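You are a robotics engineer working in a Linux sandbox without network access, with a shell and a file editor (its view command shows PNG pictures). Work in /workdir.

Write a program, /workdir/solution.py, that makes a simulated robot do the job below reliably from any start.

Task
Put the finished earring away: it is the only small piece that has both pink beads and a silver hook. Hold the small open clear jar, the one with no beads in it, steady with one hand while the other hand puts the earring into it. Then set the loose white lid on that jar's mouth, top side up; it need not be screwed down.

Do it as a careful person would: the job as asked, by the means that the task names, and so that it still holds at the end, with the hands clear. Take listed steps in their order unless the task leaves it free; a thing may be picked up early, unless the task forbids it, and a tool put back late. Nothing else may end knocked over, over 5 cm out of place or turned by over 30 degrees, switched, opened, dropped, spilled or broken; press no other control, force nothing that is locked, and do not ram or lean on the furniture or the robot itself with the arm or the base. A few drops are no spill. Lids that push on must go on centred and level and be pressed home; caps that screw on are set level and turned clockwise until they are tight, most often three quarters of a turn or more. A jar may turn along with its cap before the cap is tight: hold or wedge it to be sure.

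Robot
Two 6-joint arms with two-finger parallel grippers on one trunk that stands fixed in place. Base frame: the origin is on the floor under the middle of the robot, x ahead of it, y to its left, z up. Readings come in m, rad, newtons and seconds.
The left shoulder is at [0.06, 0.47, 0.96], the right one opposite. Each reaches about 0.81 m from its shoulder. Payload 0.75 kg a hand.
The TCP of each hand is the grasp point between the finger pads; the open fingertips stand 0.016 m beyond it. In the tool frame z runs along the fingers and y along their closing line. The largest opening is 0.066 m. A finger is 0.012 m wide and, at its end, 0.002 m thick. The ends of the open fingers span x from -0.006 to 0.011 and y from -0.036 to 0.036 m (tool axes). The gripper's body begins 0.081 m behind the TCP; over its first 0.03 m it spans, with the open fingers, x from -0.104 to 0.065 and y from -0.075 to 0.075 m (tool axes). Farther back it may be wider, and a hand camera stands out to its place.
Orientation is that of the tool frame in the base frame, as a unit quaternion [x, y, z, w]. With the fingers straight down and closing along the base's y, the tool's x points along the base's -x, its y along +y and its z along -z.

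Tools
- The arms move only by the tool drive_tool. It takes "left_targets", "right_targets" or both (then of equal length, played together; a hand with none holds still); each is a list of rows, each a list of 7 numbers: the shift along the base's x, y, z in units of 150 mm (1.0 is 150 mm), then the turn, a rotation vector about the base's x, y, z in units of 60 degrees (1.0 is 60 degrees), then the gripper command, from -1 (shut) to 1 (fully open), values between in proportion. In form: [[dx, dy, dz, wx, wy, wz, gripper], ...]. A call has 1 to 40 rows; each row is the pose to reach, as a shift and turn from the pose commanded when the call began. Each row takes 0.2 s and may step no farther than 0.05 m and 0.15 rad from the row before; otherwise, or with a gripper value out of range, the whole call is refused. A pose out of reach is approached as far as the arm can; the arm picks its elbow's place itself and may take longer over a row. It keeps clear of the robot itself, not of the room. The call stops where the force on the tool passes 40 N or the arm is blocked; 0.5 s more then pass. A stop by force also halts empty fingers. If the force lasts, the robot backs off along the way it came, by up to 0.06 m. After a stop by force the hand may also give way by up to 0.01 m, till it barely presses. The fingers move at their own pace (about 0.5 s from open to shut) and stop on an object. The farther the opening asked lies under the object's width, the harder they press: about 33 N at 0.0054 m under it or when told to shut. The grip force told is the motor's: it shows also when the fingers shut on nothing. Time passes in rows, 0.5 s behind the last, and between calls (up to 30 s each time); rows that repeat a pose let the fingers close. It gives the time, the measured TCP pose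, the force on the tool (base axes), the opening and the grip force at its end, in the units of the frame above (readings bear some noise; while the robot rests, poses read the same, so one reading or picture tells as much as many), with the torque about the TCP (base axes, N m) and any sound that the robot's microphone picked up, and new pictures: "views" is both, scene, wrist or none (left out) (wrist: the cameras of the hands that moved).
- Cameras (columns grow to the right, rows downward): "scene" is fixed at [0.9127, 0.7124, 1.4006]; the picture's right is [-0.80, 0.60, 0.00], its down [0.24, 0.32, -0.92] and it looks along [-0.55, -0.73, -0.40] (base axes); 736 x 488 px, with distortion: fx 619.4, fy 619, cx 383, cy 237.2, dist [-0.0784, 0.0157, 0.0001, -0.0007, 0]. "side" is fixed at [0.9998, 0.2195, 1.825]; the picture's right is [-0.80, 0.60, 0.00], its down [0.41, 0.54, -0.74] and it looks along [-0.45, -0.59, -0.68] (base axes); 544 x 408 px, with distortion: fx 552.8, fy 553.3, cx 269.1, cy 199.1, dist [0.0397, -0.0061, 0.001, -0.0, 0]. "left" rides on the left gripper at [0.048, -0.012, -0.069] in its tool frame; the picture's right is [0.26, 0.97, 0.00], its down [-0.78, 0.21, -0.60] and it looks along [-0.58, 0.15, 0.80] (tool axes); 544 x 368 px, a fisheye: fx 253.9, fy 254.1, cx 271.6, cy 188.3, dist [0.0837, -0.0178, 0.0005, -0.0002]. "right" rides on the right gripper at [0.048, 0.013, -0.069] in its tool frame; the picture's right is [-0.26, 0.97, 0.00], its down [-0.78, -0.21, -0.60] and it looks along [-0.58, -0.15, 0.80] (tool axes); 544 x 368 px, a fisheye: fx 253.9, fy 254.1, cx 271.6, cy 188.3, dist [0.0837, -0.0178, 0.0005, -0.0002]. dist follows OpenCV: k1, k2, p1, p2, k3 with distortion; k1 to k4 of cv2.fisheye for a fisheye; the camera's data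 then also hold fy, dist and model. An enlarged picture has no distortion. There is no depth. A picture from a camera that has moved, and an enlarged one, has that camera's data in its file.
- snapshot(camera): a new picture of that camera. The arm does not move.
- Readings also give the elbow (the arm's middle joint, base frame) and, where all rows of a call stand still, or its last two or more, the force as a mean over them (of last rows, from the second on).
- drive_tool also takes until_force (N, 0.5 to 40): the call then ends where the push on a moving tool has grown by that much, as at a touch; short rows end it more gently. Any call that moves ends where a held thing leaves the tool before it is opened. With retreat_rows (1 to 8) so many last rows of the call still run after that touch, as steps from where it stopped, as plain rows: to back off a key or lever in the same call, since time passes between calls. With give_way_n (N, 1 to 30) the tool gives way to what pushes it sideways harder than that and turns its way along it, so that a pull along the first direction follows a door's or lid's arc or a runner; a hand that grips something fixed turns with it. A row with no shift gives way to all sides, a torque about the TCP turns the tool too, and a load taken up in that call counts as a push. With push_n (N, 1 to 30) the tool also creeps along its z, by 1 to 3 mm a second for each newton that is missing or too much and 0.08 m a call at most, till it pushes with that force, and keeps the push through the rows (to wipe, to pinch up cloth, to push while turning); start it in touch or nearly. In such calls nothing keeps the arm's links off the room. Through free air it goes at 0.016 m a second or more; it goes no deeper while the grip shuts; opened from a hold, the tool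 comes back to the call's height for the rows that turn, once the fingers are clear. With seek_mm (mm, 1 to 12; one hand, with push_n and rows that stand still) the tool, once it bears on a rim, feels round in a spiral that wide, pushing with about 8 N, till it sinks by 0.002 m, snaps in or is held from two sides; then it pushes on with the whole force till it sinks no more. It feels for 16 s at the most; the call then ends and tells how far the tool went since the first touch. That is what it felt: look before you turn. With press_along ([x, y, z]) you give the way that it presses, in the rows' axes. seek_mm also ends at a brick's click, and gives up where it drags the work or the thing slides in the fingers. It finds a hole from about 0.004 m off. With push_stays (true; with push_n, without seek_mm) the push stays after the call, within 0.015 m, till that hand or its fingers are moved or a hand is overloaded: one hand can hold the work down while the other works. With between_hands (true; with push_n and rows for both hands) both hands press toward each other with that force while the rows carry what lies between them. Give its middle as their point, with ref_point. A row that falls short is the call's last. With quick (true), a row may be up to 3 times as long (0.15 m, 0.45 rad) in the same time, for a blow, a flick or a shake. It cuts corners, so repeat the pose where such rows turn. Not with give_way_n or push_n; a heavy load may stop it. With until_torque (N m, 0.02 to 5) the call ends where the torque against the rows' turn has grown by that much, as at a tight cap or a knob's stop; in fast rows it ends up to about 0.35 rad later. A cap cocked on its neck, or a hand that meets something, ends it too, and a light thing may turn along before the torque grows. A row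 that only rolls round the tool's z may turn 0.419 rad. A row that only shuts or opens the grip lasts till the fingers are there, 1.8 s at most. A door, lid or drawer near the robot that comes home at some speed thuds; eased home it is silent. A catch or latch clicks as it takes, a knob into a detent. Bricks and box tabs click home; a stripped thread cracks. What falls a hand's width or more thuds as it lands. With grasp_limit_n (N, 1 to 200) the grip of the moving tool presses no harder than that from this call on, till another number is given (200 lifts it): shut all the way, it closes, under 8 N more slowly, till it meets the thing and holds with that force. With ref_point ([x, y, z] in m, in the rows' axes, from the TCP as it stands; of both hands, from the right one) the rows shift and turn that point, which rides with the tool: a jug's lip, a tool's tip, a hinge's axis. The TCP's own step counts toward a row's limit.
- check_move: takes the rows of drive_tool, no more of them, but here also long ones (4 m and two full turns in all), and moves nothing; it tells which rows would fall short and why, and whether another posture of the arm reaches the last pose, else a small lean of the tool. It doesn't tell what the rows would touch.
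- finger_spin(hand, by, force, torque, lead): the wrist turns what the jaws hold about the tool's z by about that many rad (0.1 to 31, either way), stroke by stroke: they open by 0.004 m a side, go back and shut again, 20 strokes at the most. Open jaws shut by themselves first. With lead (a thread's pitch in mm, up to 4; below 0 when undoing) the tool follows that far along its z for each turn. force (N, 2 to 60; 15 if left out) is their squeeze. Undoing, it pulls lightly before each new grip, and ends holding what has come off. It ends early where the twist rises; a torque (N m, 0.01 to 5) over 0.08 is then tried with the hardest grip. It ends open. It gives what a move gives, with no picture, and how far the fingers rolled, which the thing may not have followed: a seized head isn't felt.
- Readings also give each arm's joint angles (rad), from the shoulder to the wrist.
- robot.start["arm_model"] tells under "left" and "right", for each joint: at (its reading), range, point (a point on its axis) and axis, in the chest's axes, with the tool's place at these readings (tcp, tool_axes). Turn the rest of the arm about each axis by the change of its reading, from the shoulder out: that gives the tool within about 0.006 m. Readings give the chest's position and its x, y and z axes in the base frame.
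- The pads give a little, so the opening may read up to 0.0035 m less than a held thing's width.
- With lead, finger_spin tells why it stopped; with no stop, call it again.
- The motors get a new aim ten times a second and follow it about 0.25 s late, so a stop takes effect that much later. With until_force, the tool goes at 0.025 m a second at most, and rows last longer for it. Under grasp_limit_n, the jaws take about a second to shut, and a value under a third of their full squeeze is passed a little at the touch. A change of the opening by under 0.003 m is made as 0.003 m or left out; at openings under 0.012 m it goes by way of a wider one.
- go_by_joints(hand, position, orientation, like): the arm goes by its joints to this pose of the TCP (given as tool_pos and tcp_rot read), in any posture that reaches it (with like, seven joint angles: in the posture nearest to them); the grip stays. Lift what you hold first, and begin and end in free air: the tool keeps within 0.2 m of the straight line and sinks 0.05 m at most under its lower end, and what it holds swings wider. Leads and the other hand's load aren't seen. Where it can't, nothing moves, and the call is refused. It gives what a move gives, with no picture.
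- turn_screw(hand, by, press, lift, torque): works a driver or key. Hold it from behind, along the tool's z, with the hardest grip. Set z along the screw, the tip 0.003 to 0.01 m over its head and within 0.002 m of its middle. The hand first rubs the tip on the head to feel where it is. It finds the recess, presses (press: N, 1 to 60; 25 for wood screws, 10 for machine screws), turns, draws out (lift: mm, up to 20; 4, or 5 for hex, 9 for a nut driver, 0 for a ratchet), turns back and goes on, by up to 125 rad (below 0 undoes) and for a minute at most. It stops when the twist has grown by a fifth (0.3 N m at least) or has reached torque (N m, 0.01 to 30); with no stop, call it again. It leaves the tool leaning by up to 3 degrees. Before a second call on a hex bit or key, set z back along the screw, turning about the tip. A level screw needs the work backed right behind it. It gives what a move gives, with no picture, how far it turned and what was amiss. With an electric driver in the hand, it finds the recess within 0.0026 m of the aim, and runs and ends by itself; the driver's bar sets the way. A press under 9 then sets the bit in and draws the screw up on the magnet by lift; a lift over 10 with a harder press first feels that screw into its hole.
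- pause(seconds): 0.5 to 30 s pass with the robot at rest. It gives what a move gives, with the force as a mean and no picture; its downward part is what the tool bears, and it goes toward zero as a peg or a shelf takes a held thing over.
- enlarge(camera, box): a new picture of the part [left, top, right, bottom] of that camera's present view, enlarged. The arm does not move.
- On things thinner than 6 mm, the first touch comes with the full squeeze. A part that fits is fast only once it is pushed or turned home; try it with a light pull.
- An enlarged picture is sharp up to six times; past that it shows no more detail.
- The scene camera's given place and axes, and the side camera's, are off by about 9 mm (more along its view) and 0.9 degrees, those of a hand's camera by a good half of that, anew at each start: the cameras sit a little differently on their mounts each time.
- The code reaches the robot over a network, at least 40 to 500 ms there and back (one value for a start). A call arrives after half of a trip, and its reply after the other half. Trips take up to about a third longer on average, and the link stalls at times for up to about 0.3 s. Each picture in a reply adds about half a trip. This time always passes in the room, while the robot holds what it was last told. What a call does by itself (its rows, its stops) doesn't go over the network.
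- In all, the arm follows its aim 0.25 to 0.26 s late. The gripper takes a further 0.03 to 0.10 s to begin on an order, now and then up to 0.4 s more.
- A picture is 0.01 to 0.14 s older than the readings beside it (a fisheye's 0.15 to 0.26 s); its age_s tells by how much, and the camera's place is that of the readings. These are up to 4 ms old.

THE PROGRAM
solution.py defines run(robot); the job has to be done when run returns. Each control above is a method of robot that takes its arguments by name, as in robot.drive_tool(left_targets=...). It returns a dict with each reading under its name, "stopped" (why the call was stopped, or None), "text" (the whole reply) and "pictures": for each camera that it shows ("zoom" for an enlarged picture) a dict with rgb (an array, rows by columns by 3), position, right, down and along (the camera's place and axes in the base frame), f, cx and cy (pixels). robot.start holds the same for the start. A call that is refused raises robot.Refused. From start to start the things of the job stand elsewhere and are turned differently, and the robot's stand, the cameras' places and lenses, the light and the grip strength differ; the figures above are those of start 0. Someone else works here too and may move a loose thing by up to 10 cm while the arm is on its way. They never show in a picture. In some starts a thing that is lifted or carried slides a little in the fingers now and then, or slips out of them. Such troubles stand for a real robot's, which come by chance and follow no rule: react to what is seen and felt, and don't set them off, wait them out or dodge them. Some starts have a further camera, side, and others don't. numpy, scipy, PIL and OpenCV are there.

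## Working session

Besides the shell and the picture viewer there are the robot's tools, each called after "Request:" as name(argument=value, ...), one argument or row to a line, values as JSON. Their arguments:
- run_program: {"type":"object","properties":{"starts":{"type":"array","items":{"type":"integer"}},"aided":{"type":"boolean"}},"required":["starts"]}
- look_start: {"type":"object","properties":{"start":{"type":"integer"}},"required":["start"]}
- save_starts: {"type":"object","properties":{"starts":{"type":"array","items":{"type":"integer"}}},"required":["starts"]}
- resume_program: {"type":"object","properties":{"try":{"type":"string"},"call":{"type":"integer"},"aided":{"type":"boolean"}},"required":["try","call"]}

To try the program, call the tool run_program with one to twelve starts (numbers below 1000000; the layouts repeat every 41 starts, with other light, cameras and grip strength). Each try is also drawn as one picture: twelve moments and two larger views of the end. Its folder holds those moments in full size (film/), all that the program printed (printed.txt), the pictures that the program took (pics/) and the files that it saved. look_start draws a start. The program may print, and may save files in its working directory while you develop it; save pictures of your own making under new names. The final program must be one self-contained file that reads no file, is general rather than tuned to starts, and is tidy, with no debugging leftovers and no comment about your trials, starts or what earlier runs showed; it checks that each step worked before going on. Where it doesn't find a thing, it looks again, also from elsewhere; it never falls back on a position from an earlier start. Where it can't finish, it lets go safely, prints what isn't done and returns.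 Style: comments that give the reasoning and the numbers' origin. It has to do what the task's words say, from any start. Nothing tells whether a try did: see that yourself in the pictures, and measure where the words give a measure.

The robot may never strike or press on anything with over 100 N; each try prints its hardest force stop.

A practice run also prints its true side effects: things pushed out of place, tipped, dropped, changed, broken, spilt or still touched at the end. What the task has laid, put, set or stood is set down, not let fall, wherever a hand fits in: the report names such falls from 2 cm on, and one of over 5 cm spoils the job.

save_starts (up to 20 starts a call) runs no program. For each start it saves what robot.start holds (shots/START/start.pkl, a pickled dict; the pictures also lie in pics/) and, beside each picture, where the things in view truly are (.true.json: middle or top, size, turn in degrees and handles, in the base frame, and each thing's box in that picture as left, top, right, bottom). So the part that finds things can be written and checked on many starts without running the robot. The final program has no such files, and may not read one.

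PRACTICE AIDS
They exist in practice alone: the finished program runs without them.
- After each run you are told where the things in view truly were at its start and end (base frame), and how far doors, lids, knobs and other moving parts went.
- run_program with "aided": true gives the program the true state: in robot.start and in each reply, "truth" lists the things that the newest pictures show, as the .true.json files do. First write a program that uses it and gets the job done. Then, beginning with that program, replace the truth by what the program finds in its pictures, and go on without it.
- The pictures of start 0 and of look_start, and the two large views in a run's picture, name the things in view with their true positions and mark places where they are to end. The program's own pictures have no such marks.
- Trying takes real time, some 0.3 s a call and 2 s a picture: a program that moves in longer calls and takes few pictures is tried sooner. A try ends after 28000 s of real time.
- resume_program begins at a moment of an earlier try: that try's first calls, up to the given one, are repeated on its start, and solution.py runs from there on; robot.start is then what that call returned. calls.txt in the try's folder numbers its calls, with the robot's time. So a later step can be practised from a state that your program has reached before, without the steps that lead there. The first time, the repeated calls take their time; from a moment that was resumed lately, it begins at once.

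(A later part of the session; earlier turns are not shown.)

Request:
run_program(
  starts=[10],
)

```text
start 10: the program crashed; ended at 158 s after 72 calls; force stops 0; side effects: none; picture: runs/014_start10/film.png
truly, at the start (base frame, m): spare bead jar middle [0.451, -0.116, 0.789], turned -101.0 degrees; jar lid middle [0.48, 0.12, 0.766], turned -90.0 degrees; bead drop middle [0.513, -0.215, 0.763], turned to -60.6 degrees (shut -125.0, open 125.0); round-nose pliers handle middle [0.582, -0.105, 0.766], turned to -0.0 degrees (shut 0.0, open 15.0); round-nose pliers middle [0.607, -0.102, 0.766], turned -90.0 degrees; sorting dish middle [0.65, -0.25, 0.772], turned -90.0 degrees; ear hook middle [0.655, 0.076, 0.761], turned -29.0 degrees; ear hook middle [0.643, 0.155, 0.761], turned -35.0 degrees; ear hook middle [0.671, 0.019, 0.761], turned 9.0 degrees; ear hook middle [0.671, 0.05, 0.761], turned -5.0 degrees; ear hook middle [0.67, 0.045, 0.761], turned -92.0 degrees; bead link middle [0.672, 0.063, 0.763], turned 66.0 degrees; ear hook middle [0.67, 0.019, 0.761], turned -166.0 degrees; ear hook middle [0.683, 0.137, 0.761], turned -151.0 degrees
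truly, at the end (base frame, m): spare bead jar middle [0.451, -0.116, 0.789], turned -101.0 degrees; bead earring middle [0.446, -0.121, 0.765], turned 117.0 degrees; jar lid middle [0.48, 0.12, 0.766], turned -90.0 degrees; bead drop middle [0.439, -0.125, 0.767], turned to -123.7 degrees (shut -125.0, open 125.0); round-nose pliers handle middle [0.582, -0.105, 0.766], turned to -0.0 degrees (shut 0.0, open 15.0); round-nose pliers middle [0.607, -0.102, 0.766], turned -90.0 degrees; ear hook middle [0.671, 0.019, 0.761], turned 9.0 degrees; ear hook middle [0.67, 0.019, 0.761], turned -166.0 degrees; sorting dish middle [0.65, -0.25, 0.772], turned -90.0 degrees; ear hook middle [0.67, 0.045, 0.761], turned -92.0 degrees; ear hook middle [0.671, 0.05, 0.761], turned -5.0 degrees; ear hook middle [0.655, 0.076, 0.761], turned -29.0 degrees; bead link middle [0.672, 0.063, 0.763], turned 66.0 degrees; ear hook middle [0.643, 0.155, 0.761], turned -35.0 degrees; ear hook middle [0.683, 0.137, 0.761], turned -151.0 degrees; bead link middle [0.736, 0.086, 0.763], turned 51.0 degrees
truly, parts that move: bead drop turns from -125 (shut) to 125 (open) degrees: -60.6 at the start, -123.7 to -12.5 on the way, -123.7 at the end; round-nose pliers handle turns from 0 (shut) to 15 (open) degrees: -0 at the start, -0 to -0 on the way, -0 at the end; flat-nose pliers handle turns from 0 (shut) to 24 (open) degrees: -0 at the start, -0 to -0 on the way, -0 at the end
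 998.8] 0.762 0.334 []
 observe jar 0.092 [629.7 330.1 805.6]
 observe lid 0.679 [480.9 132.3 772. ]
 observe earring 0.22 [ 512.5 -162.1  763. ] 0.374 [667.1  80.2 763. ] 0.271 [723.6 125.5 763. ] 0.184 [738.9 246.  763. ]
 measure left lid [480.6 133.3 773.4] [-22.8  77.4 996.7] 0.956 0.683 [0.34, 0.31]
 observe jar 0.342 [ 448.6 -117.5  805.6]
 observe lid 0.621 [ 654.8 -410.5  772. ]
 observe earring 0.891 [ 510.6 -218.2  763. ]
 measure earring [ 511.1 -217.5  763. ] 0.942 0.013 0.102 -1
pick plan (0, 20, 0, 0, 0.02)
 measure earring [ 512.  -219.9  763. ] 0.92 0.004 0.075 -1
 measure earring [ 513.7 -220.4  763. ] 0.931 0.006 0.065 -1
 measure earring [ 514.3 -220.7  763. ] 0.914 0.007 0.066 -1
 measure earring [ 514.6 -220.6  762.8] 0.914 0.016 0.078 -1
 floor [ 512.  -218.4  759.8] [ 2.5 -2.4  3. ]
 measure earring [ 514.3 -220.3  762.9] 0.908 0.015 0.07 -1
 floor [ 514.1 -219.2  759.9] [ 0.1 -1.1  3. ]
 width 0.005
hold plan (-20, 55, 0.28)
 measure left jar [ 442.1 -118.3  800. ] [ 27.9 -20.8 999.4] 0.8 0.284 [0.53, 0.29]
 measure left jar [ 442.5 -120.   801.2] [ 26.3 -14.9 999.5] 0.823 0.292 [0.42, 0.42]
 held 0.045
insert plan (280, 35, 55, 0.03, 1.71)
 measure right jar [ 449.6 -117.9  807.9] [ 13.1  -3.7 999.9] 0.813 0.348 [0.55, 0.28]
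 measure right jar [ 449.6 -117.8  807.9] [ 16.9  -6.2 999.8] 0.806 0.299 [0.37, 0.3]
 deepest [-1.4  7.9 -5. ]
 at [ 0.6  7.4 -6.1]
 observe jar 0.234 [ 448.5 -120.3  805.6]
 observe lid 0.611 [ 680.7 -326.3  772. ] 0.301 [ 654.1 -408.   772. ]
 observe earring 0.38 [660.5  53.1 763. ] 0.421 [712.   95.8 763. ]
 measure right jar [ 448.1 -119.7  808.3] [ 46.4  -5.3 998.9] 0.715 0.322 [0.31, 0.22]
 in jar
 measure right jar [ 448.2 -120.9  808.3] [-11.2 -76.3 997. ] 0.498 0.219 [0.24]
Traceback (most recent call last):
  File "solution.py", line 20, in run
    try: job.run(robot)
         ~~~~~~~^^^^^^^
  File "/workdir/dev/job.py", line 427, in run
    note('IN JAR', job.earring_in_jar())
                   ~~~~~~~~~~~~~~~~~~^^
  File "/workdir/dev/job.py", line 306, in earring_in_jar
    fit = self.measure_round(arm, JAR, self.place["jar"])
  File "/workdir/dev/job.py", line 132, in measure_round
    raise Trouble(f"the {thing.name} is not where it was")
arm.Trouble: the jar is not where it was
```

```bash
cd /workdir && ls && wc -l dev/*.py solution.py && cat solution.py
```

```text
dev
pics
runs
shots
solution.py
start0
v
  208 dev/arm.py
   10 dev/cams.py
   35 dev/data.py
   71 dev/fing.py
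  430 dev/job.py
   60 dev/lib0.py
   11 dev/mont.py
   11 dev/pics.py
  305 dev/see.py
    9 dev/summ.py
   19 dev/t1.py
   13 dev/t10.py
   21 dev/t11.py
   24 dev/t12.py
   15 dev/t2.py
   15 dev/t3.py
   21 dev/t4.py
   11 dev/t5.py
   15 dev/t6.py
    8 dev/t7.py
   19 dev/t8.py
   19 dev/t9.py
   21 solution.py
 1371 total
import sys; sys.path.insert(0,'/workdir/dev')
import job, arm, pickle, inspect, numpy as np
np.set_printoptions(suppress=True,linewidth=200)
REC=[]
_view=arm.Arm.view
def view(self,picture=None):
    v=_view(self,picture)
    st=[f.function for f in inspect.stack()[1:5]]
    if picture is not self.lens or st[0]!='close_view':
        REC.append(dict(picture=v.picture,position=v.position,axes=v.axes,tool=(self.position,self.axes),width=self.width,side=self.side,stack=st,place=dict(J.place) if J else {}))
    return v
arm.Arm.view=view
J=None
_init=job.Job.__init__
def init(self,robot):
    global J
    _init(self,robot);J=self
job.Job.__init__=init
def run(robot):
    try: job.run(robot)
    finally: pickle.dump(REC,open('rec.pkl','wb'))
```

```bash
cd /workdir && cat dev/see.py
```

```text
from collections import namedtuple
from contextlib import suppress
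from itertools import product

import cv2
import numpy as np
from scipy import ndimage
from scipy.optimize import least_squares
from scipy.spatial.transform import Rotation

MM = 0.001
UP = np.array([0.0, 0.0, 1.0])
TIP = 0.016
BENCH = 0.76


def unit(v):
    return v / np.linalg.norm(v, axis=-1, keepdims=True)


def turn(rotvec):
    return Rotation.from_rotvec(rotvec).as_matrix()


def rotvec(matrix):
    return Rotation.from_matrix(matrix).as_rotvec()


def heading(angle):
    return np.stack([np.cos(angle), np.sin(angle), np.zeros_like(angle)], -1)


class View:
    def __init__(self, picture, position=None, axes=None):
        self.picture = picture
        self.rgb = picture["rgb"].astype(np.float32)
        self.grey = self.rgb.mean(2)
        self.position = np.array(picture["position"]) if position is None else position
        self.axes = picture_axes(picture) if axes is None else axes
        self.f = np.array([picture["f"], picture.get("fy", picture["f"])])
        self.centre = np.array([picture["cx"], picture["cy"]])
        self.fisheye = picture.get("model") == "fisheye"
        self.dist = picture.get("dist", [0.0] * 4)

    def project(self, points):
        p = (points - self.position) @ self.axes
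        k = self.dist
        if self.fisheye:
            r = np.hypot(p[..., 0], p[..., 1]) + 1e-12
            t = np.arctan2(r, p[..., 2])
            t2 = t * t
            scale = t * (1 + t2 * (k[0] + t2 * (k[1] + t2 * (k[2] + t2 * k[3])))) / r
        else:
            z = np.maximum(p[..., 2], 1e-6)
            r2 = np.minimum((p[..., 0] ** 2 + p[..., 1] ** 2) / z ** 2, 2.0)
            scale = (1 + r2 * (k[0] + r2 * k[1])) / z
        return self.centre + self.f * p[..., :2] * scale[..., None]

    def sample(self, image, pixels):
        uv = np.clip(pixels, -9, 9999).astype(np.float32)
        return cv2.remap(image, uv[..., 0], uv[..., 1], cv2.INTER_LINEAR, borderValue=(np.nan,) * 3)


def picture_axes(picture):
    axes = np.stack([picture["right"], picture["down"], picture["along"]], 1)
    return Rotation.from_matrix(axes).as_matrix()


# ---- fingers
def finger_edges(width):
    edges = []
    for side in (1, -1):
        y = side * width / 2
        along = np.linspace(0.2, 0.8, 6)[:, None]
        front, back = np.array([8.5 * MM, y, TIP]), np.array([-1.1 * MM, y, TIP])
        edges.append((front + (back - front) * along, [0, side, 0]))
        depth = np.linspace(4, 45, 20)[:, None] * MM
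        edges.append((back + depth * [-0.355, side * 0.096, -1], [1, side, 0]))
        depth = np.linspace(4, 34, 16)[:, None] * MM
        edges.append((front + [0, side * 2.2 * MM, 0] + depth * [0.207, side * 0.415, -1], [-1, -side, 0]))
    return edges


def outward_normals(view, points, inner_points):
    pixels = view.project(points)
    normals = unit(np.gradient(pixels, axis=0)[:, ::-1] * [1, -1])
    return pixels, normals * np.sign(((pixels - view.project(inner_points)) * normals).sum())


def find_edges(view, image, pixels, normals, reach, sign=1):
    steps = np.linspace(-1, 1, max(17, int(8 * reach) | 1)) * reach
    values = view.sample(image, pixels[:, None] + steps[None, :, None] * normals[:, None])
    rise = np.gradient(values, steps, axis=1)
    seen = np.isfinite(rise).all(1)
    rise = np.nan_to_num(sign * rise if sign else np.abs(rise))
    best = rise.argmax(1)
    top = rise.max(1)
    regions = np.cumsum(rise < 0.6 * top[:, None], 1)
    weights = np.clip(rise - 0.6 * top[:, None], 0, None) * (regions == regions[np.arange(len(best)), best][:, None])
    offsets = (weights * steps).sum(1) / (weights.sum(1) + 1e-9)
    inside = (best > 0) & (best < len(steps) - 1)
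    return pixels + offsets[:, None] * normals, np.where(seen, top * inside, np.nan)


def calibrate_mount(picture, position, axes, width):
    view = View(picture)
    image = cv2.GaussianBlur(view.grey, (0, 0), 0.6)
    edges = finger_edges(width)
    points = np.vstack([p for p, _ in edges])

    def place(x):
        view.position, view.axes = position + x[:3], turn(x[3:]) @ axes

    x = np.zeros(6)
    for reach in (40, 25, 12, 5, 4):
        place(x)
        pixels, normals = map(np.vstack, zip(*[outward_normals(view, p, p + MM * np.array(i)) for p, i in edges]))
        found, strength = find_edges(view, image, pixels, normals, reach)
        good = strength > 6

        def misfit(x):
            place(x)
            gaps = ((view.project(points) - found) * normals).sum(1)[good]
            return np.r_[gaps, x[:3] / 0.02, x[3:] / (0.01 if reach < 10 else 0.002)]
        x = least_squares(misfit, x, loss="cauchy", f_scale=reach / 10, x_scale=0.01).x
    agree = (np.abs(misfit(x)[:-6]) < 0.5).sum() / len(points)
    return view.position, view.axes, agree


class Plan:
    """top view"""
    def __init__(self, view, centre, half, step):
        self.step, self.centre = step, np.array(centre)
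        self.n = int(half / step)
        ticks = np.arange(-self.n, self.n + 1) * step
        x, y = np.meshgrid(ticks, ticks)
        self.points = self.centre + np.stack([x, y, 0 * x], -1)
        pixels = view.project(self.points)
        self.rgb = view.sample(view.rgb, pixels)
        self.grey = self.rgb.mean(2)

    def point(self, column, row):
        return self.centre + self.step * np.array([column - self.n, row - self.n, 0.0])


Edge = namedtuple("Edge", "radius height rounding sign near_only")
Round = namedtuple("Round", "name height edges")
JAR = Round("jar", 45.6 * MM, [Edge(21.2 * MM, -1.15 * MM, 1.15 * MM, -1, False), Edge(19.5 * MM, 0, 0, 1, False)])
SHADED_JAR = Round("jar", JAR.height, [edge._replace(sign=0) for edge in JAR.edges])
LID = Round("lid", 12 * MM, [Edge(21.3 * MM, -1 * MM, 0.8 * MM, -1, False)])
SHADED_LID = Round("lid", 12 * MM, [Edge(21.3 * MM, -1 * MM, 0.8 * MM, 0, False), Edge(22.2 * MM, -12 * MM, 0, 0, True)])
ANGLES = np.arange(90) * 2 * np.pi / 90


def spokes(axis):
    first = unit(np.cross([0, 1, 0], axis))
    return np.cos(ANGLES)[:, None] * first + np.sin(ANGLES)[:, None] * np.cross(axis, first)


def cylinder(top, axis, radius, length):
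    rim = top + radius * spokes(axis)
    return np.vstack([rim, rim - length * axis])


def log_image(view, hidden=()):
    """Log brightness, with NaN on the black fingers and behind the convex bodies in `hidden`."""
    size = max(3, int(view.f[0] / 60) | 1)
    dark = (view.grey < 0.45 * np.percentile(view.grey, 80)).astype(np.uint8)
    dark = cv2.dilate(cv2.morphologyEx(dark, cv2.MORPH_OPEN, np.ones((size, size))), np.ones((size + 2, size + 2)))
    for points in hidden:
        cv2.fillConvexPoly(dark, cv2.convexHull(np.clip(view.project(points), -5000, 5000).astype(np.int32)), 1)
    smooth = cv2.GaussianBlur(view.grey, (0, 0), max(0.6, view.f[0] / 600))
    return np.where(dark == 0, np.log(smooth + 5), np.nan).astype(np.float32)


def round_candidates(view, image, thing, around, half, count):
    step = 1.0 * MM if half > 0.1 else 0.5 * MM
    plan = Plan(view, around, half, step)
    gy, gx = map(np.nan_to_num, np.gradient(cv2.GaussianBlur(view.sample(image, view.project(plan.points)), (0, 0), 0.7)))
    norm = np.hypot(gx, gy) + 0.012 * step / MM
    gx, gy = gx / norm, gy / norm
    reach = int(0.03 / step)
    y, x = np.mgrid[-reach:reach + 1, -reach:reach + 1] * step
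    r = np.hypot(x, y) + 1e-9
    scores = []
    scales = (0.86, 0.93, 1.0, 1.07, 1.15)
    for scale in scales:
        kernel = 0
        for edge in thing.edges:
            band = np.exp(-0.5 * ((r - scale * (edge.radius + edge.rounding)) / (0.8 * MM)) ** 2)
            kernel = kernel + edge.sign * band / band.sum() / len(thing.edges)
        scores.append(cv2.filter2D(gx, -1, (kernel * x / r).astype(np.float32)) + cv2.filter2D(gy, -1, (kernel * y / r).astype(np.float32)))
    score, which = np.max(scores, 0), np.argmax(scores, 0)
    rows, columns = np.nonzero((score == ndimage.maximum_filter(score, int(0.012 / step))) & (score > 0.04))
    order = np.argsort(-score[rows, columns])[:count]
    return [(view.position + (plan.points[rows[k], columns[k]] - view.position) / scales[which[rows[k], columns[k]]], score[rows[k], columns[k]]) for k in order]


Fit = namedtuple("Fit", "centre axis quality seen debug")


def fit_round(view, image, thing, centre, axis=UP, tilt_doubt=0.05, pinned=np.zeros(3), search=2.5 * MM):
    rays = spokes(axis)
    frame = np.array([rays[0], np.cross(axis, rays[0])])
    near = rays @ unit(view.position - centre) > 0.15
    used = np.concatenate([near | (not edge.near_only) for edge in thing.edges])

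    def circles(x):
        tilt = turn(x[3:] @ frame)
        return [x[:3] + (edge.radius * rays + edge.height * axis) @ tilt.T for edge in thing.edges]

    x = np.r_[centre, 0, 0]
    for reach in np.geomspace(search, 0.8 * MM, 4):
        parts = []
        for points, edge in zip(circles(x), thing.edges):
            pixels, outward = outward_normals(view, points, points.mean(0))
            across = unit(np.cross(np.gradient(points, axis=0), points - view.position))
            scale = np.abs(((view.project(points + 0.1 * MM * across) - pixels) * outward).sum(1)) / (0.1 * MM)
            shift = outward * (edge.rounding * scale)[:, None]
            found, rise = find_edges(view, image, pixels + shift, outward, max(1.5, reach * scale.mean()), edge.sign)
            parts.append((found - shift, outward, rise * scale * MM, scale))
        found, normals, strength, scales = (np.concatenate(part)[used] for part in zip(*parts))
        seen, strength = np.isfinite(strength), np.nan_to_num(strength)
        weight = np.clip(strength / max(np.percentile(strength, 75), 0.02), 0, 1)
        start = x

        def gaps(x):
            return ((view.project(np.vstack(circles(x))[used]) - found) * normals).sum(1) / scales

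        def misfit(x):
            held = (x[:3] - centre) @ pinned / (0.1 * MM), np.cross(x[3:] @ frame, axis) @ pinned / 0.003
            return np.r_[weight * np.arcsinh(gaps(x) / (reach / 5)) / 2, x[3:] / tilt_doubt, (x[:3] - start[:3]) / 0.02, held]
        x = least_squares(misfit, x, x_scale=0.01, loss="soft_l1", f_scale=0.5, max_nfev=12).x
    agree = (np.abs(gaps(x)) < max(0.3 * MM, 0.5 / scales.mean())) * np.clip(strength / 0.03, 0, 1)
    return Fit(x[:3], turn(x[3:] @ frame) @ axis, agree.sum() / max(seen.sum(), 0.6 * len(seen)), seen.mean(), (found, agree, view.project(np.vstack(circles(x))[used])))


# ---- earring
BEAD = 3.0 * MM
PIVOT = 7.9 * MM
HOOK = np.array([[0, 0], [3.8, 0], [9.0, 2.7], [10.2, 7.0], [12.5, 9.9], [15.5, 10.3], [18.5, 8.0], [20.2, 3.5], [21.7, 0.0], [29.4, -6.6]]) * 0.96 * MM


def pinkness(view):
    """How much red and blue both exceed green, against the bench's own white."""
    white = np.median(view.rgb[view.grey > np.percentile(view.grey, 60)], 0)
    rgb = cv2.GaussianBlur(view.rgb / white, (0, 0), 0.8) + 0.1
    return np.log(np.minimum(rgb[..., 0], rgb[..., 2]) / rgb[..., 1]).astype(np.float32)


def pink_spots(view, around, half):
    """(centre, axis angle, area, strength) of the bead-sized pink spots on the level of `around`."""
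    plan = Plan(view, around, half, MM if half > 0.07 else 0.25 * MM)
    pink = np.nan_to_num(view.sample(pinkness(view), view.project(plan.points)))
    labels, _ = ndimage.label(pink > 0.03)
    spots = []
    for number, box in enumerate(ndimage.find_objects(labels), 1):
        values = np.where(labels[box] == number, pink[box], 0)
        inside = values > 0.45 * values.max()
        area = inside.sum() * plan.step ** 2
        if 15 * MM ** 2 < area < 150 * MM ** 2 and values.max() > 0.045:
            points = plan.points[box][inside]
            long_axis = np.linalg.eigh(np.cov(points[:, :2].T))[1][:, 1]
            spots.append((points.mean(0), np.arctan2(long_axis[1], long_axis[0]), area, values.max()))
    return spots


def hook_points(hinge, side, count=50):
    """The wire in the beads' frame (x from the beads toward the hinge)."""
    length = np.r_[0, np.cumsum(np.linalg.norm(np.diff(HOOK, axis=0), axis=1))]
    along = np.linspace(2 * MM, length[-1], count)
    wire = (np.interp(along, length, HOOK[:, 0]) + 1j * np.interp(along, length, HOOK[:, 1])) * np.exp(1j * hinge) + PIVOT
    return wire if side > 0 else wire.conj()


def fit_hook(view, centre, angle, hidden=()):
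    plan = Plan(view, centre - 2 * MM * UP, 0.045, 0.2 * MM)
    grey = cv2.GaussianBlur(np.log(np.nan_to_num(plan.grey) + 5).astype(np.float32), (0, 0), 1.0)
    disc = cv2.getStructuringElement(cv2.MORPH_ELLIPSE, (11, 11))
    ridge = np.maximum(cv2.morphologyEx(grey, cv2.MORPH_BLACKHAT, disc), cv2.morphologyEx(grey, cv2.MORPH_TOPHAT, disc))
    ridge = np.clip((ridge - 2 * np.median(ridge)) / 0.1, 0, 1)
    ridge *= np.isfinite(view.sample(log_image(view, hidden), view.project(plan.points)))
    ridge = cv2.GaussianBlur(cv2.dilate(ridge, np.ones((5, 5))), (0, 0), 2.0)

    def value(points):
        rows, columns = (np.clip(np.rint(v / plan.step).astype(int) + plan.n, 0, 2 * plan.n) for v in (points.imag, points.real))
        return ridge[rows, columns]

    hinges = np.radians(np.arange(-130, 131, 2.0))[:, None]
    ticks = np.linspace(-1.4, 1.4, 5) * MM
    shifts = (ticks + 1j * ticks[:, None]).reshape(-1, 1, 1)
    fits = []
    for end in (angle, angle + np.pi):
        for side in (1, -1):
            for scale in (0.93, 1.0, 1.07):
                wires = ((scale * hook_points(hinges, side) + shifts) * np.exp(1j * end)).reshape(-1, 50)
                cover = value(wires).mean(1)
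                fits.append((cover.max(), end, side, wires[cover.argmax()]))
    cover, end, side, wire = max(fits, key=lambda fit: fit[0])
    grid = np.arange(-40, 41) * MM
    grid = (grid + 1j * grid[:, None]).ravel()
    from_wire = np.abs(grid[:, None] - wire).min(1)
    from_beads = np.abs(grid[:, None] - np.linspace(-9, 8, 9) * MM * np.exp(1j * end)).min(1) - 2 * MM
    stray = value(grid[np.abs(np.minimum(from_wire, from_beads) - 5.5 * MM) < 2.5 * MM]).mean()
    return cover, stray, end, side
```

```bash
cd /workdir && cat dev/arm.py
```

```text
from see import *

DEG = np.pi / 180
SLACK = np.array([3.5, 21, 7, 3, 5, 3]) * 0.001
LIMITS = np.array([[-3.05, 0.153, 0.25, -3.05, 0.2, -3.05], [3.05, 3.19, 2.91, 3.05, 2.2, 3.05]])


class Trouble(Exception):
    pass


def about(axis, angle):
    c, s = np.cos(angle), np.sin(angle)
    i, j = (axis + 1) % 3, (axis + 2) % 3
    matrix = np.eye(3)
    matrix[i, i], matrix[i, j], matrix[j, i], matrix[j, j] = c, -s, s, c
    return matrix


def bearing(v):
    return np.arctan2(v[1], v[0])


def apart(a, b):
    return np.hypot(*(a - b)[:2])


def stance(facing, lean=0.0, sway=0.0):
    """Tool axes with the camera's side (+x) toward the azimuth `facing`; the hand leans to that side by `lean`."""
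    return about(2, facing) @ about(0, sway) @ about(1, lean) @ np.diag([1.0, -1.0, -1.0])


def finger_points(width, depths):
    return np.array([(x, side * (width / 2 + 2.2 * MM + 0.415 * min(depth, 0.06)), TIP - depth) for depth in depths for side in (1, -1)
                     for x in (-1.1 * MM - 0.42 * min(depth, 0.06), 8.5 * MM + 0.207 * depth)])


def hand_points(width):
    """Points on the hand's outline, in the tool frame; the first 36 are the fingers'."""
    points = []
    points += [(x, y, depth) for x in (-0.025, 0.04) for y in np.linspace(-0.075, 0.075, 7) for depth in (0.088, 0.115)]
    points += [(x, y, depth) for y in (-0.022, 0, 0.022) for x, depth in (
        (0.048, 0.08), (0.065, 0.09), (0.065, 0.12), (-0.055, 0.095), (-0.075, 0.104), (-0.093, 0.113), (-0.104, 0.133))]
    points += [(0.04 * np.cos(a), 0.04 * np.sin(a), depth) for a in np.arange(6) * np.pi / 3 for depth in (0.15, 0.19, 0.23)]
    return np.vstack([finger_points(width, np.linspace(0, 0.088, 9)), np.array(points) * [1, 1, -1] + [0, 0, TIP]])


def clearance(points, posts):
    """Least distance from upright cylinders (middle of the top, radius) and from the robot's platform."""
    gaps = [np.hypot(np.maximum(0, points[:, 0] - 0.16), np.maximum(0, points[:, 2] - 0.87)).min()]
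    for top, radius in posts:
        aside = np.linalg.norm(points[:, :2] - top[:2], axis=1) - radius
        gaps.append(np.hypot(np.maximum(0, aside), np.maximum(0, points[:, 2] - top[2])).min())
    return min(gaps)


class Arm:
    def __init__(self, robot, side):
        self.robot, self.side = robot, side
        model = robot.start["arm_model"][side]
        shoulder, elbow, wrist = (np.array(model["point"][k]) for k in (1, 3, 5))
        self.shoulder = shoulder + robot.start["chest position"]
        self.upper, self.fore, self.hand = map(np.linalg.norm, (elbow - shoulder, wrist - elbow, model["tcp"] - wrist))
        self.read(robot.start)
        self.aim = self.position, self.axes
        self.lag = np.array([-SLACK, SLACK])
        self.opening, self.load = self.width, None
        self.lens = robot.start["pictures"][side]
        self.mount = calibrate_mount(self.lens, self.axes.T @ (self.lens["position"] - self.position), self.axes.T @ picture_axes(self.lens), self.width)

    def read(self, reply):
        self.reply = reply
        self.position = np.array(reply[self.side + "_tool_pos"])
        self.axes = Rotation.from_quat(reply[self.side + "_tcp_rot"]).as_matrix()
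        self.width = reply[self.side + "_gripper_width"]
        self.q = self.joints(self.position, self.axes)

    def at(self, point):
        return self.position + self.axes @ point

    def joints(self, position, axes):
        wrist = position - self.hand * axes[:, 2] - self.shoulder
        span = np.linalg.norm(wrist)
        swing, rise = bearing(wrist), np.arcsin(wrist[2] / span)
        upper, fore = (np.arccos(np.clip((a * a + span * span - b * b) / (2 * a * span), -1, 1))
                       for a, b in ((self.upper, self.fore), (self.fore, self.upper)))
        m = (about(2, swing) @ about(1, np.pi / 2 - rise + fore)).T @ axes
        return np.array([swing, rise + upper, upper + fore, bearing(m[:, 2]), np.arccos(np.clip(m[2, 2], -1, 1)), np.arctan2(m[2, 1], -m[2, 0])])

    def pose(self, q):
        upper, fore = (about(2, q[0]) @ about(1, np.pi / 2 - rise) for rise in (q[1], q[1] - q[2]))
        axes = fore @ about(2, q[3]) @ about(1, q[4]) @ about(2, q[5])
        return self.shoulder + self.upper * upper[:, 2] + self.fore * fore[:, 2] + self.hand * axes[:, 2], axes

    def margin(self, position, axes, rise=0.0):
        """How far the joints stay from their limits on the way up by `rise`."""
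        q = np.array([self.joints(position + h * UP, axes) for h in np.linspace(0, rise, 3 if rise else 1)])
        if np.ptp(q, axis=0).max() > 1.2:
            return -1.0
        return min((q - LIMITS[0]).min(), (LIMITS[1] - q).min())

    def drive(self, poses, **options):
        path = [self.aim]
        for position, axes in poses:
            shift, twist = position - path[-1][0], rotvec(axes @ path[-1][1].T)
            count = int(max(np.linalg.norm(shift) / 0.045, np.linalg.norm(twist) / 0.14)) + 1
            path += [(position - k / count * shift, turn(-k / count * twist) @ axes) for k in range(count - 1, -1, -1)]
        grip = float(np.clip(self.opening / 0.033 - 1, -1, 1))
        for first in range(1, len(path), 40):
            part = path[first:first + 40]
            rows = [[*map(float, (p - self.aim[0]) / 0.15), *map(float, rotvec(a @ self.aim[1].T) / (60 * DEG)), grip] for p, a in part]
            self.read(self.robot.drive_tool(**{self.side + "_targets": rows}, **options))
            self.aim = part[-1]
            short = [key for key in self.reply if "out of reach" in key]
            if self.reply["stopped"] or short:
                self.aim = self.pose(self.q + self.lag.mean(0))
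                raise Trouble(f"the {self.side} hand was stopped: {self.reply['stopped'] or short[0]}")

    def follow(self, path, free=True):
        """path: joint positions."""
        start, before = self.q, self.q
        if (path[-1] < LIMITS[0] - 0.1).any() or (path[-1] > LIMITS[1]).any() or path[-1][2] < 0.1:
            raise Trouble(f"the {self.side} hand cannot reach {path[-1]}")
        way = np.zeros(6)
        aims = []
        for q in path:
            moving = np.abs(q - before) > 0.0008
            way = np.where(moving, np.sign(q - before), way)
            before = np.where(moving, q, before)
            aims.append(q + self.lag.mean(0) + way * (self.lag[1] - self.lag[0]) / 2)
        aims += [aims[-1]] * 2 + ([path[-1] + self.lag.mean(0)] if free else [])
        self.drive([self.pose(q) for q in aims])
        if free:
            far = min(1.0, np.abs(path[-1] - start)[:3].max() / 0.1)
            miss = np.clip((0.6 + 0.4 * far) * (path[-1] - self.q), -0.03, 0.03) * np.abs(way)
            lag = self.lag + miss * np.where([way < 0, way > 0], 1, far)
            band = np.clip(lag[1] - lag[0], 1.4 * SLACK, 2.8 * SLACK)
            self.lag = np.clip(np.where(way > 0, [lag[1] - band, lag[1]], [lag[0], lag[0] + band]), -0.08, 0.08)

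    def line(self, position, axes=None, step=0.02, free=True):
        axes = self.axes if axes is None else axes
        shift, twist = position - self.position, rotvec(axes @ self.axes.T)
        count = int(max(np.linalg.norm(shift) / step, np.linalg.norm(twist) / 0.1)) + 1
        parts = np.r_[np.arange(1, count), count - 0.3, count] / count
        self.follow([self.joints(self.position + s * shift, turn(s * twist) @ self.axes) for s in parts], free)

    def swing(self, position, axes):
        """By the joints, and never lower than on the straight way."""
        goal = self.joints(position, axes)
        count = int(np.abs((goal - self.q) / [0.05, 0.06, 0.08, 0.12, 0.12, 0.12]).max()) + 1
        path = []
        for s in np.r_[np.arange(1, count), count - 0.3, count] / count:
            q = self.q + s * (goal - self.q)
            p, a = self.pose(q)
            dip = max(0, (1 - s) * self.position[2] + s * position[2] - p[2])
            q[:3] = self.joints(p + dip * UP, a)[:3]
            path.append(q)
        self.follow(path)

    def place(self, point, target, axes, within=1.2 * MM, tries=3, step=0.015):
        """Brings a point of the tool to the target."""
        for _ in range(tries):
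            self.line(target - axes @ point, axes, step)
            if np.linalg.norm(self.at(point) - target) < within:
                break

    def touch_down(self, point, target, axes, stride=4 * MM):
        """Lowers the point, plumb over the target, until it is held up or has got there. True if it is held up."""
        height = self.at(point)[2]
        while height > target[2]:
            height -= stride
            before = self.at(point)[2]
            self.line(np.r_[target[:2], height] - axes @ point, axes, stride, free=False)
            if before - self.at(point)[2] < 0.3 * stride and self.at(point)[2] - height > 3 * MM:
                self.rest(2 * MM)
                return True
        self.rest()
        return False

    def rest(self, lift=0.0):
        self.drive([self.pose(self.joints(self.position + lift * UP, self.axes) + self.lag.mean(0))] * 2)

    def grip(self, opening, force=None):
        self.opening = opening
        self.drive([self.aim] * 4, **({"grasp_limit_n": force} if force else {}))

    def take(self, name, least, most):
        if not least < self.width < most:
            self.grip(min(0.066, most + 0.012))
            raise Trouble(f"the {name} is not in the fingers")
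        self.load = name

    def release(self, opening):
        self.load = None
        self.grip(opening)

    def view(self, picture=None):
        picture = picture or self.robot.snapshot(camera=self.side)["pictures"][self.side]
        return View(picture, self.at(self.mount[0]), self.axes @ self.mount[1])

    def close_view(self, point, radius):
        """An enlarged picture round a point."""
        wide = self.view(self.lens)
        size = np.array(wide.rgb.shape[1::-1])
        half = np.clip(radius / np.linalg.norm(point - wide.position) * wide.f[0], 40, 150)
        middle = np.clip(wide.project(point), half, size - half)
        box = [int(v) for v in np.r_[middle - half, middle + half]]
        return self.view(self.robot.enlarge(camera=self.side, box=box)["pictures"]["zoom"])
```

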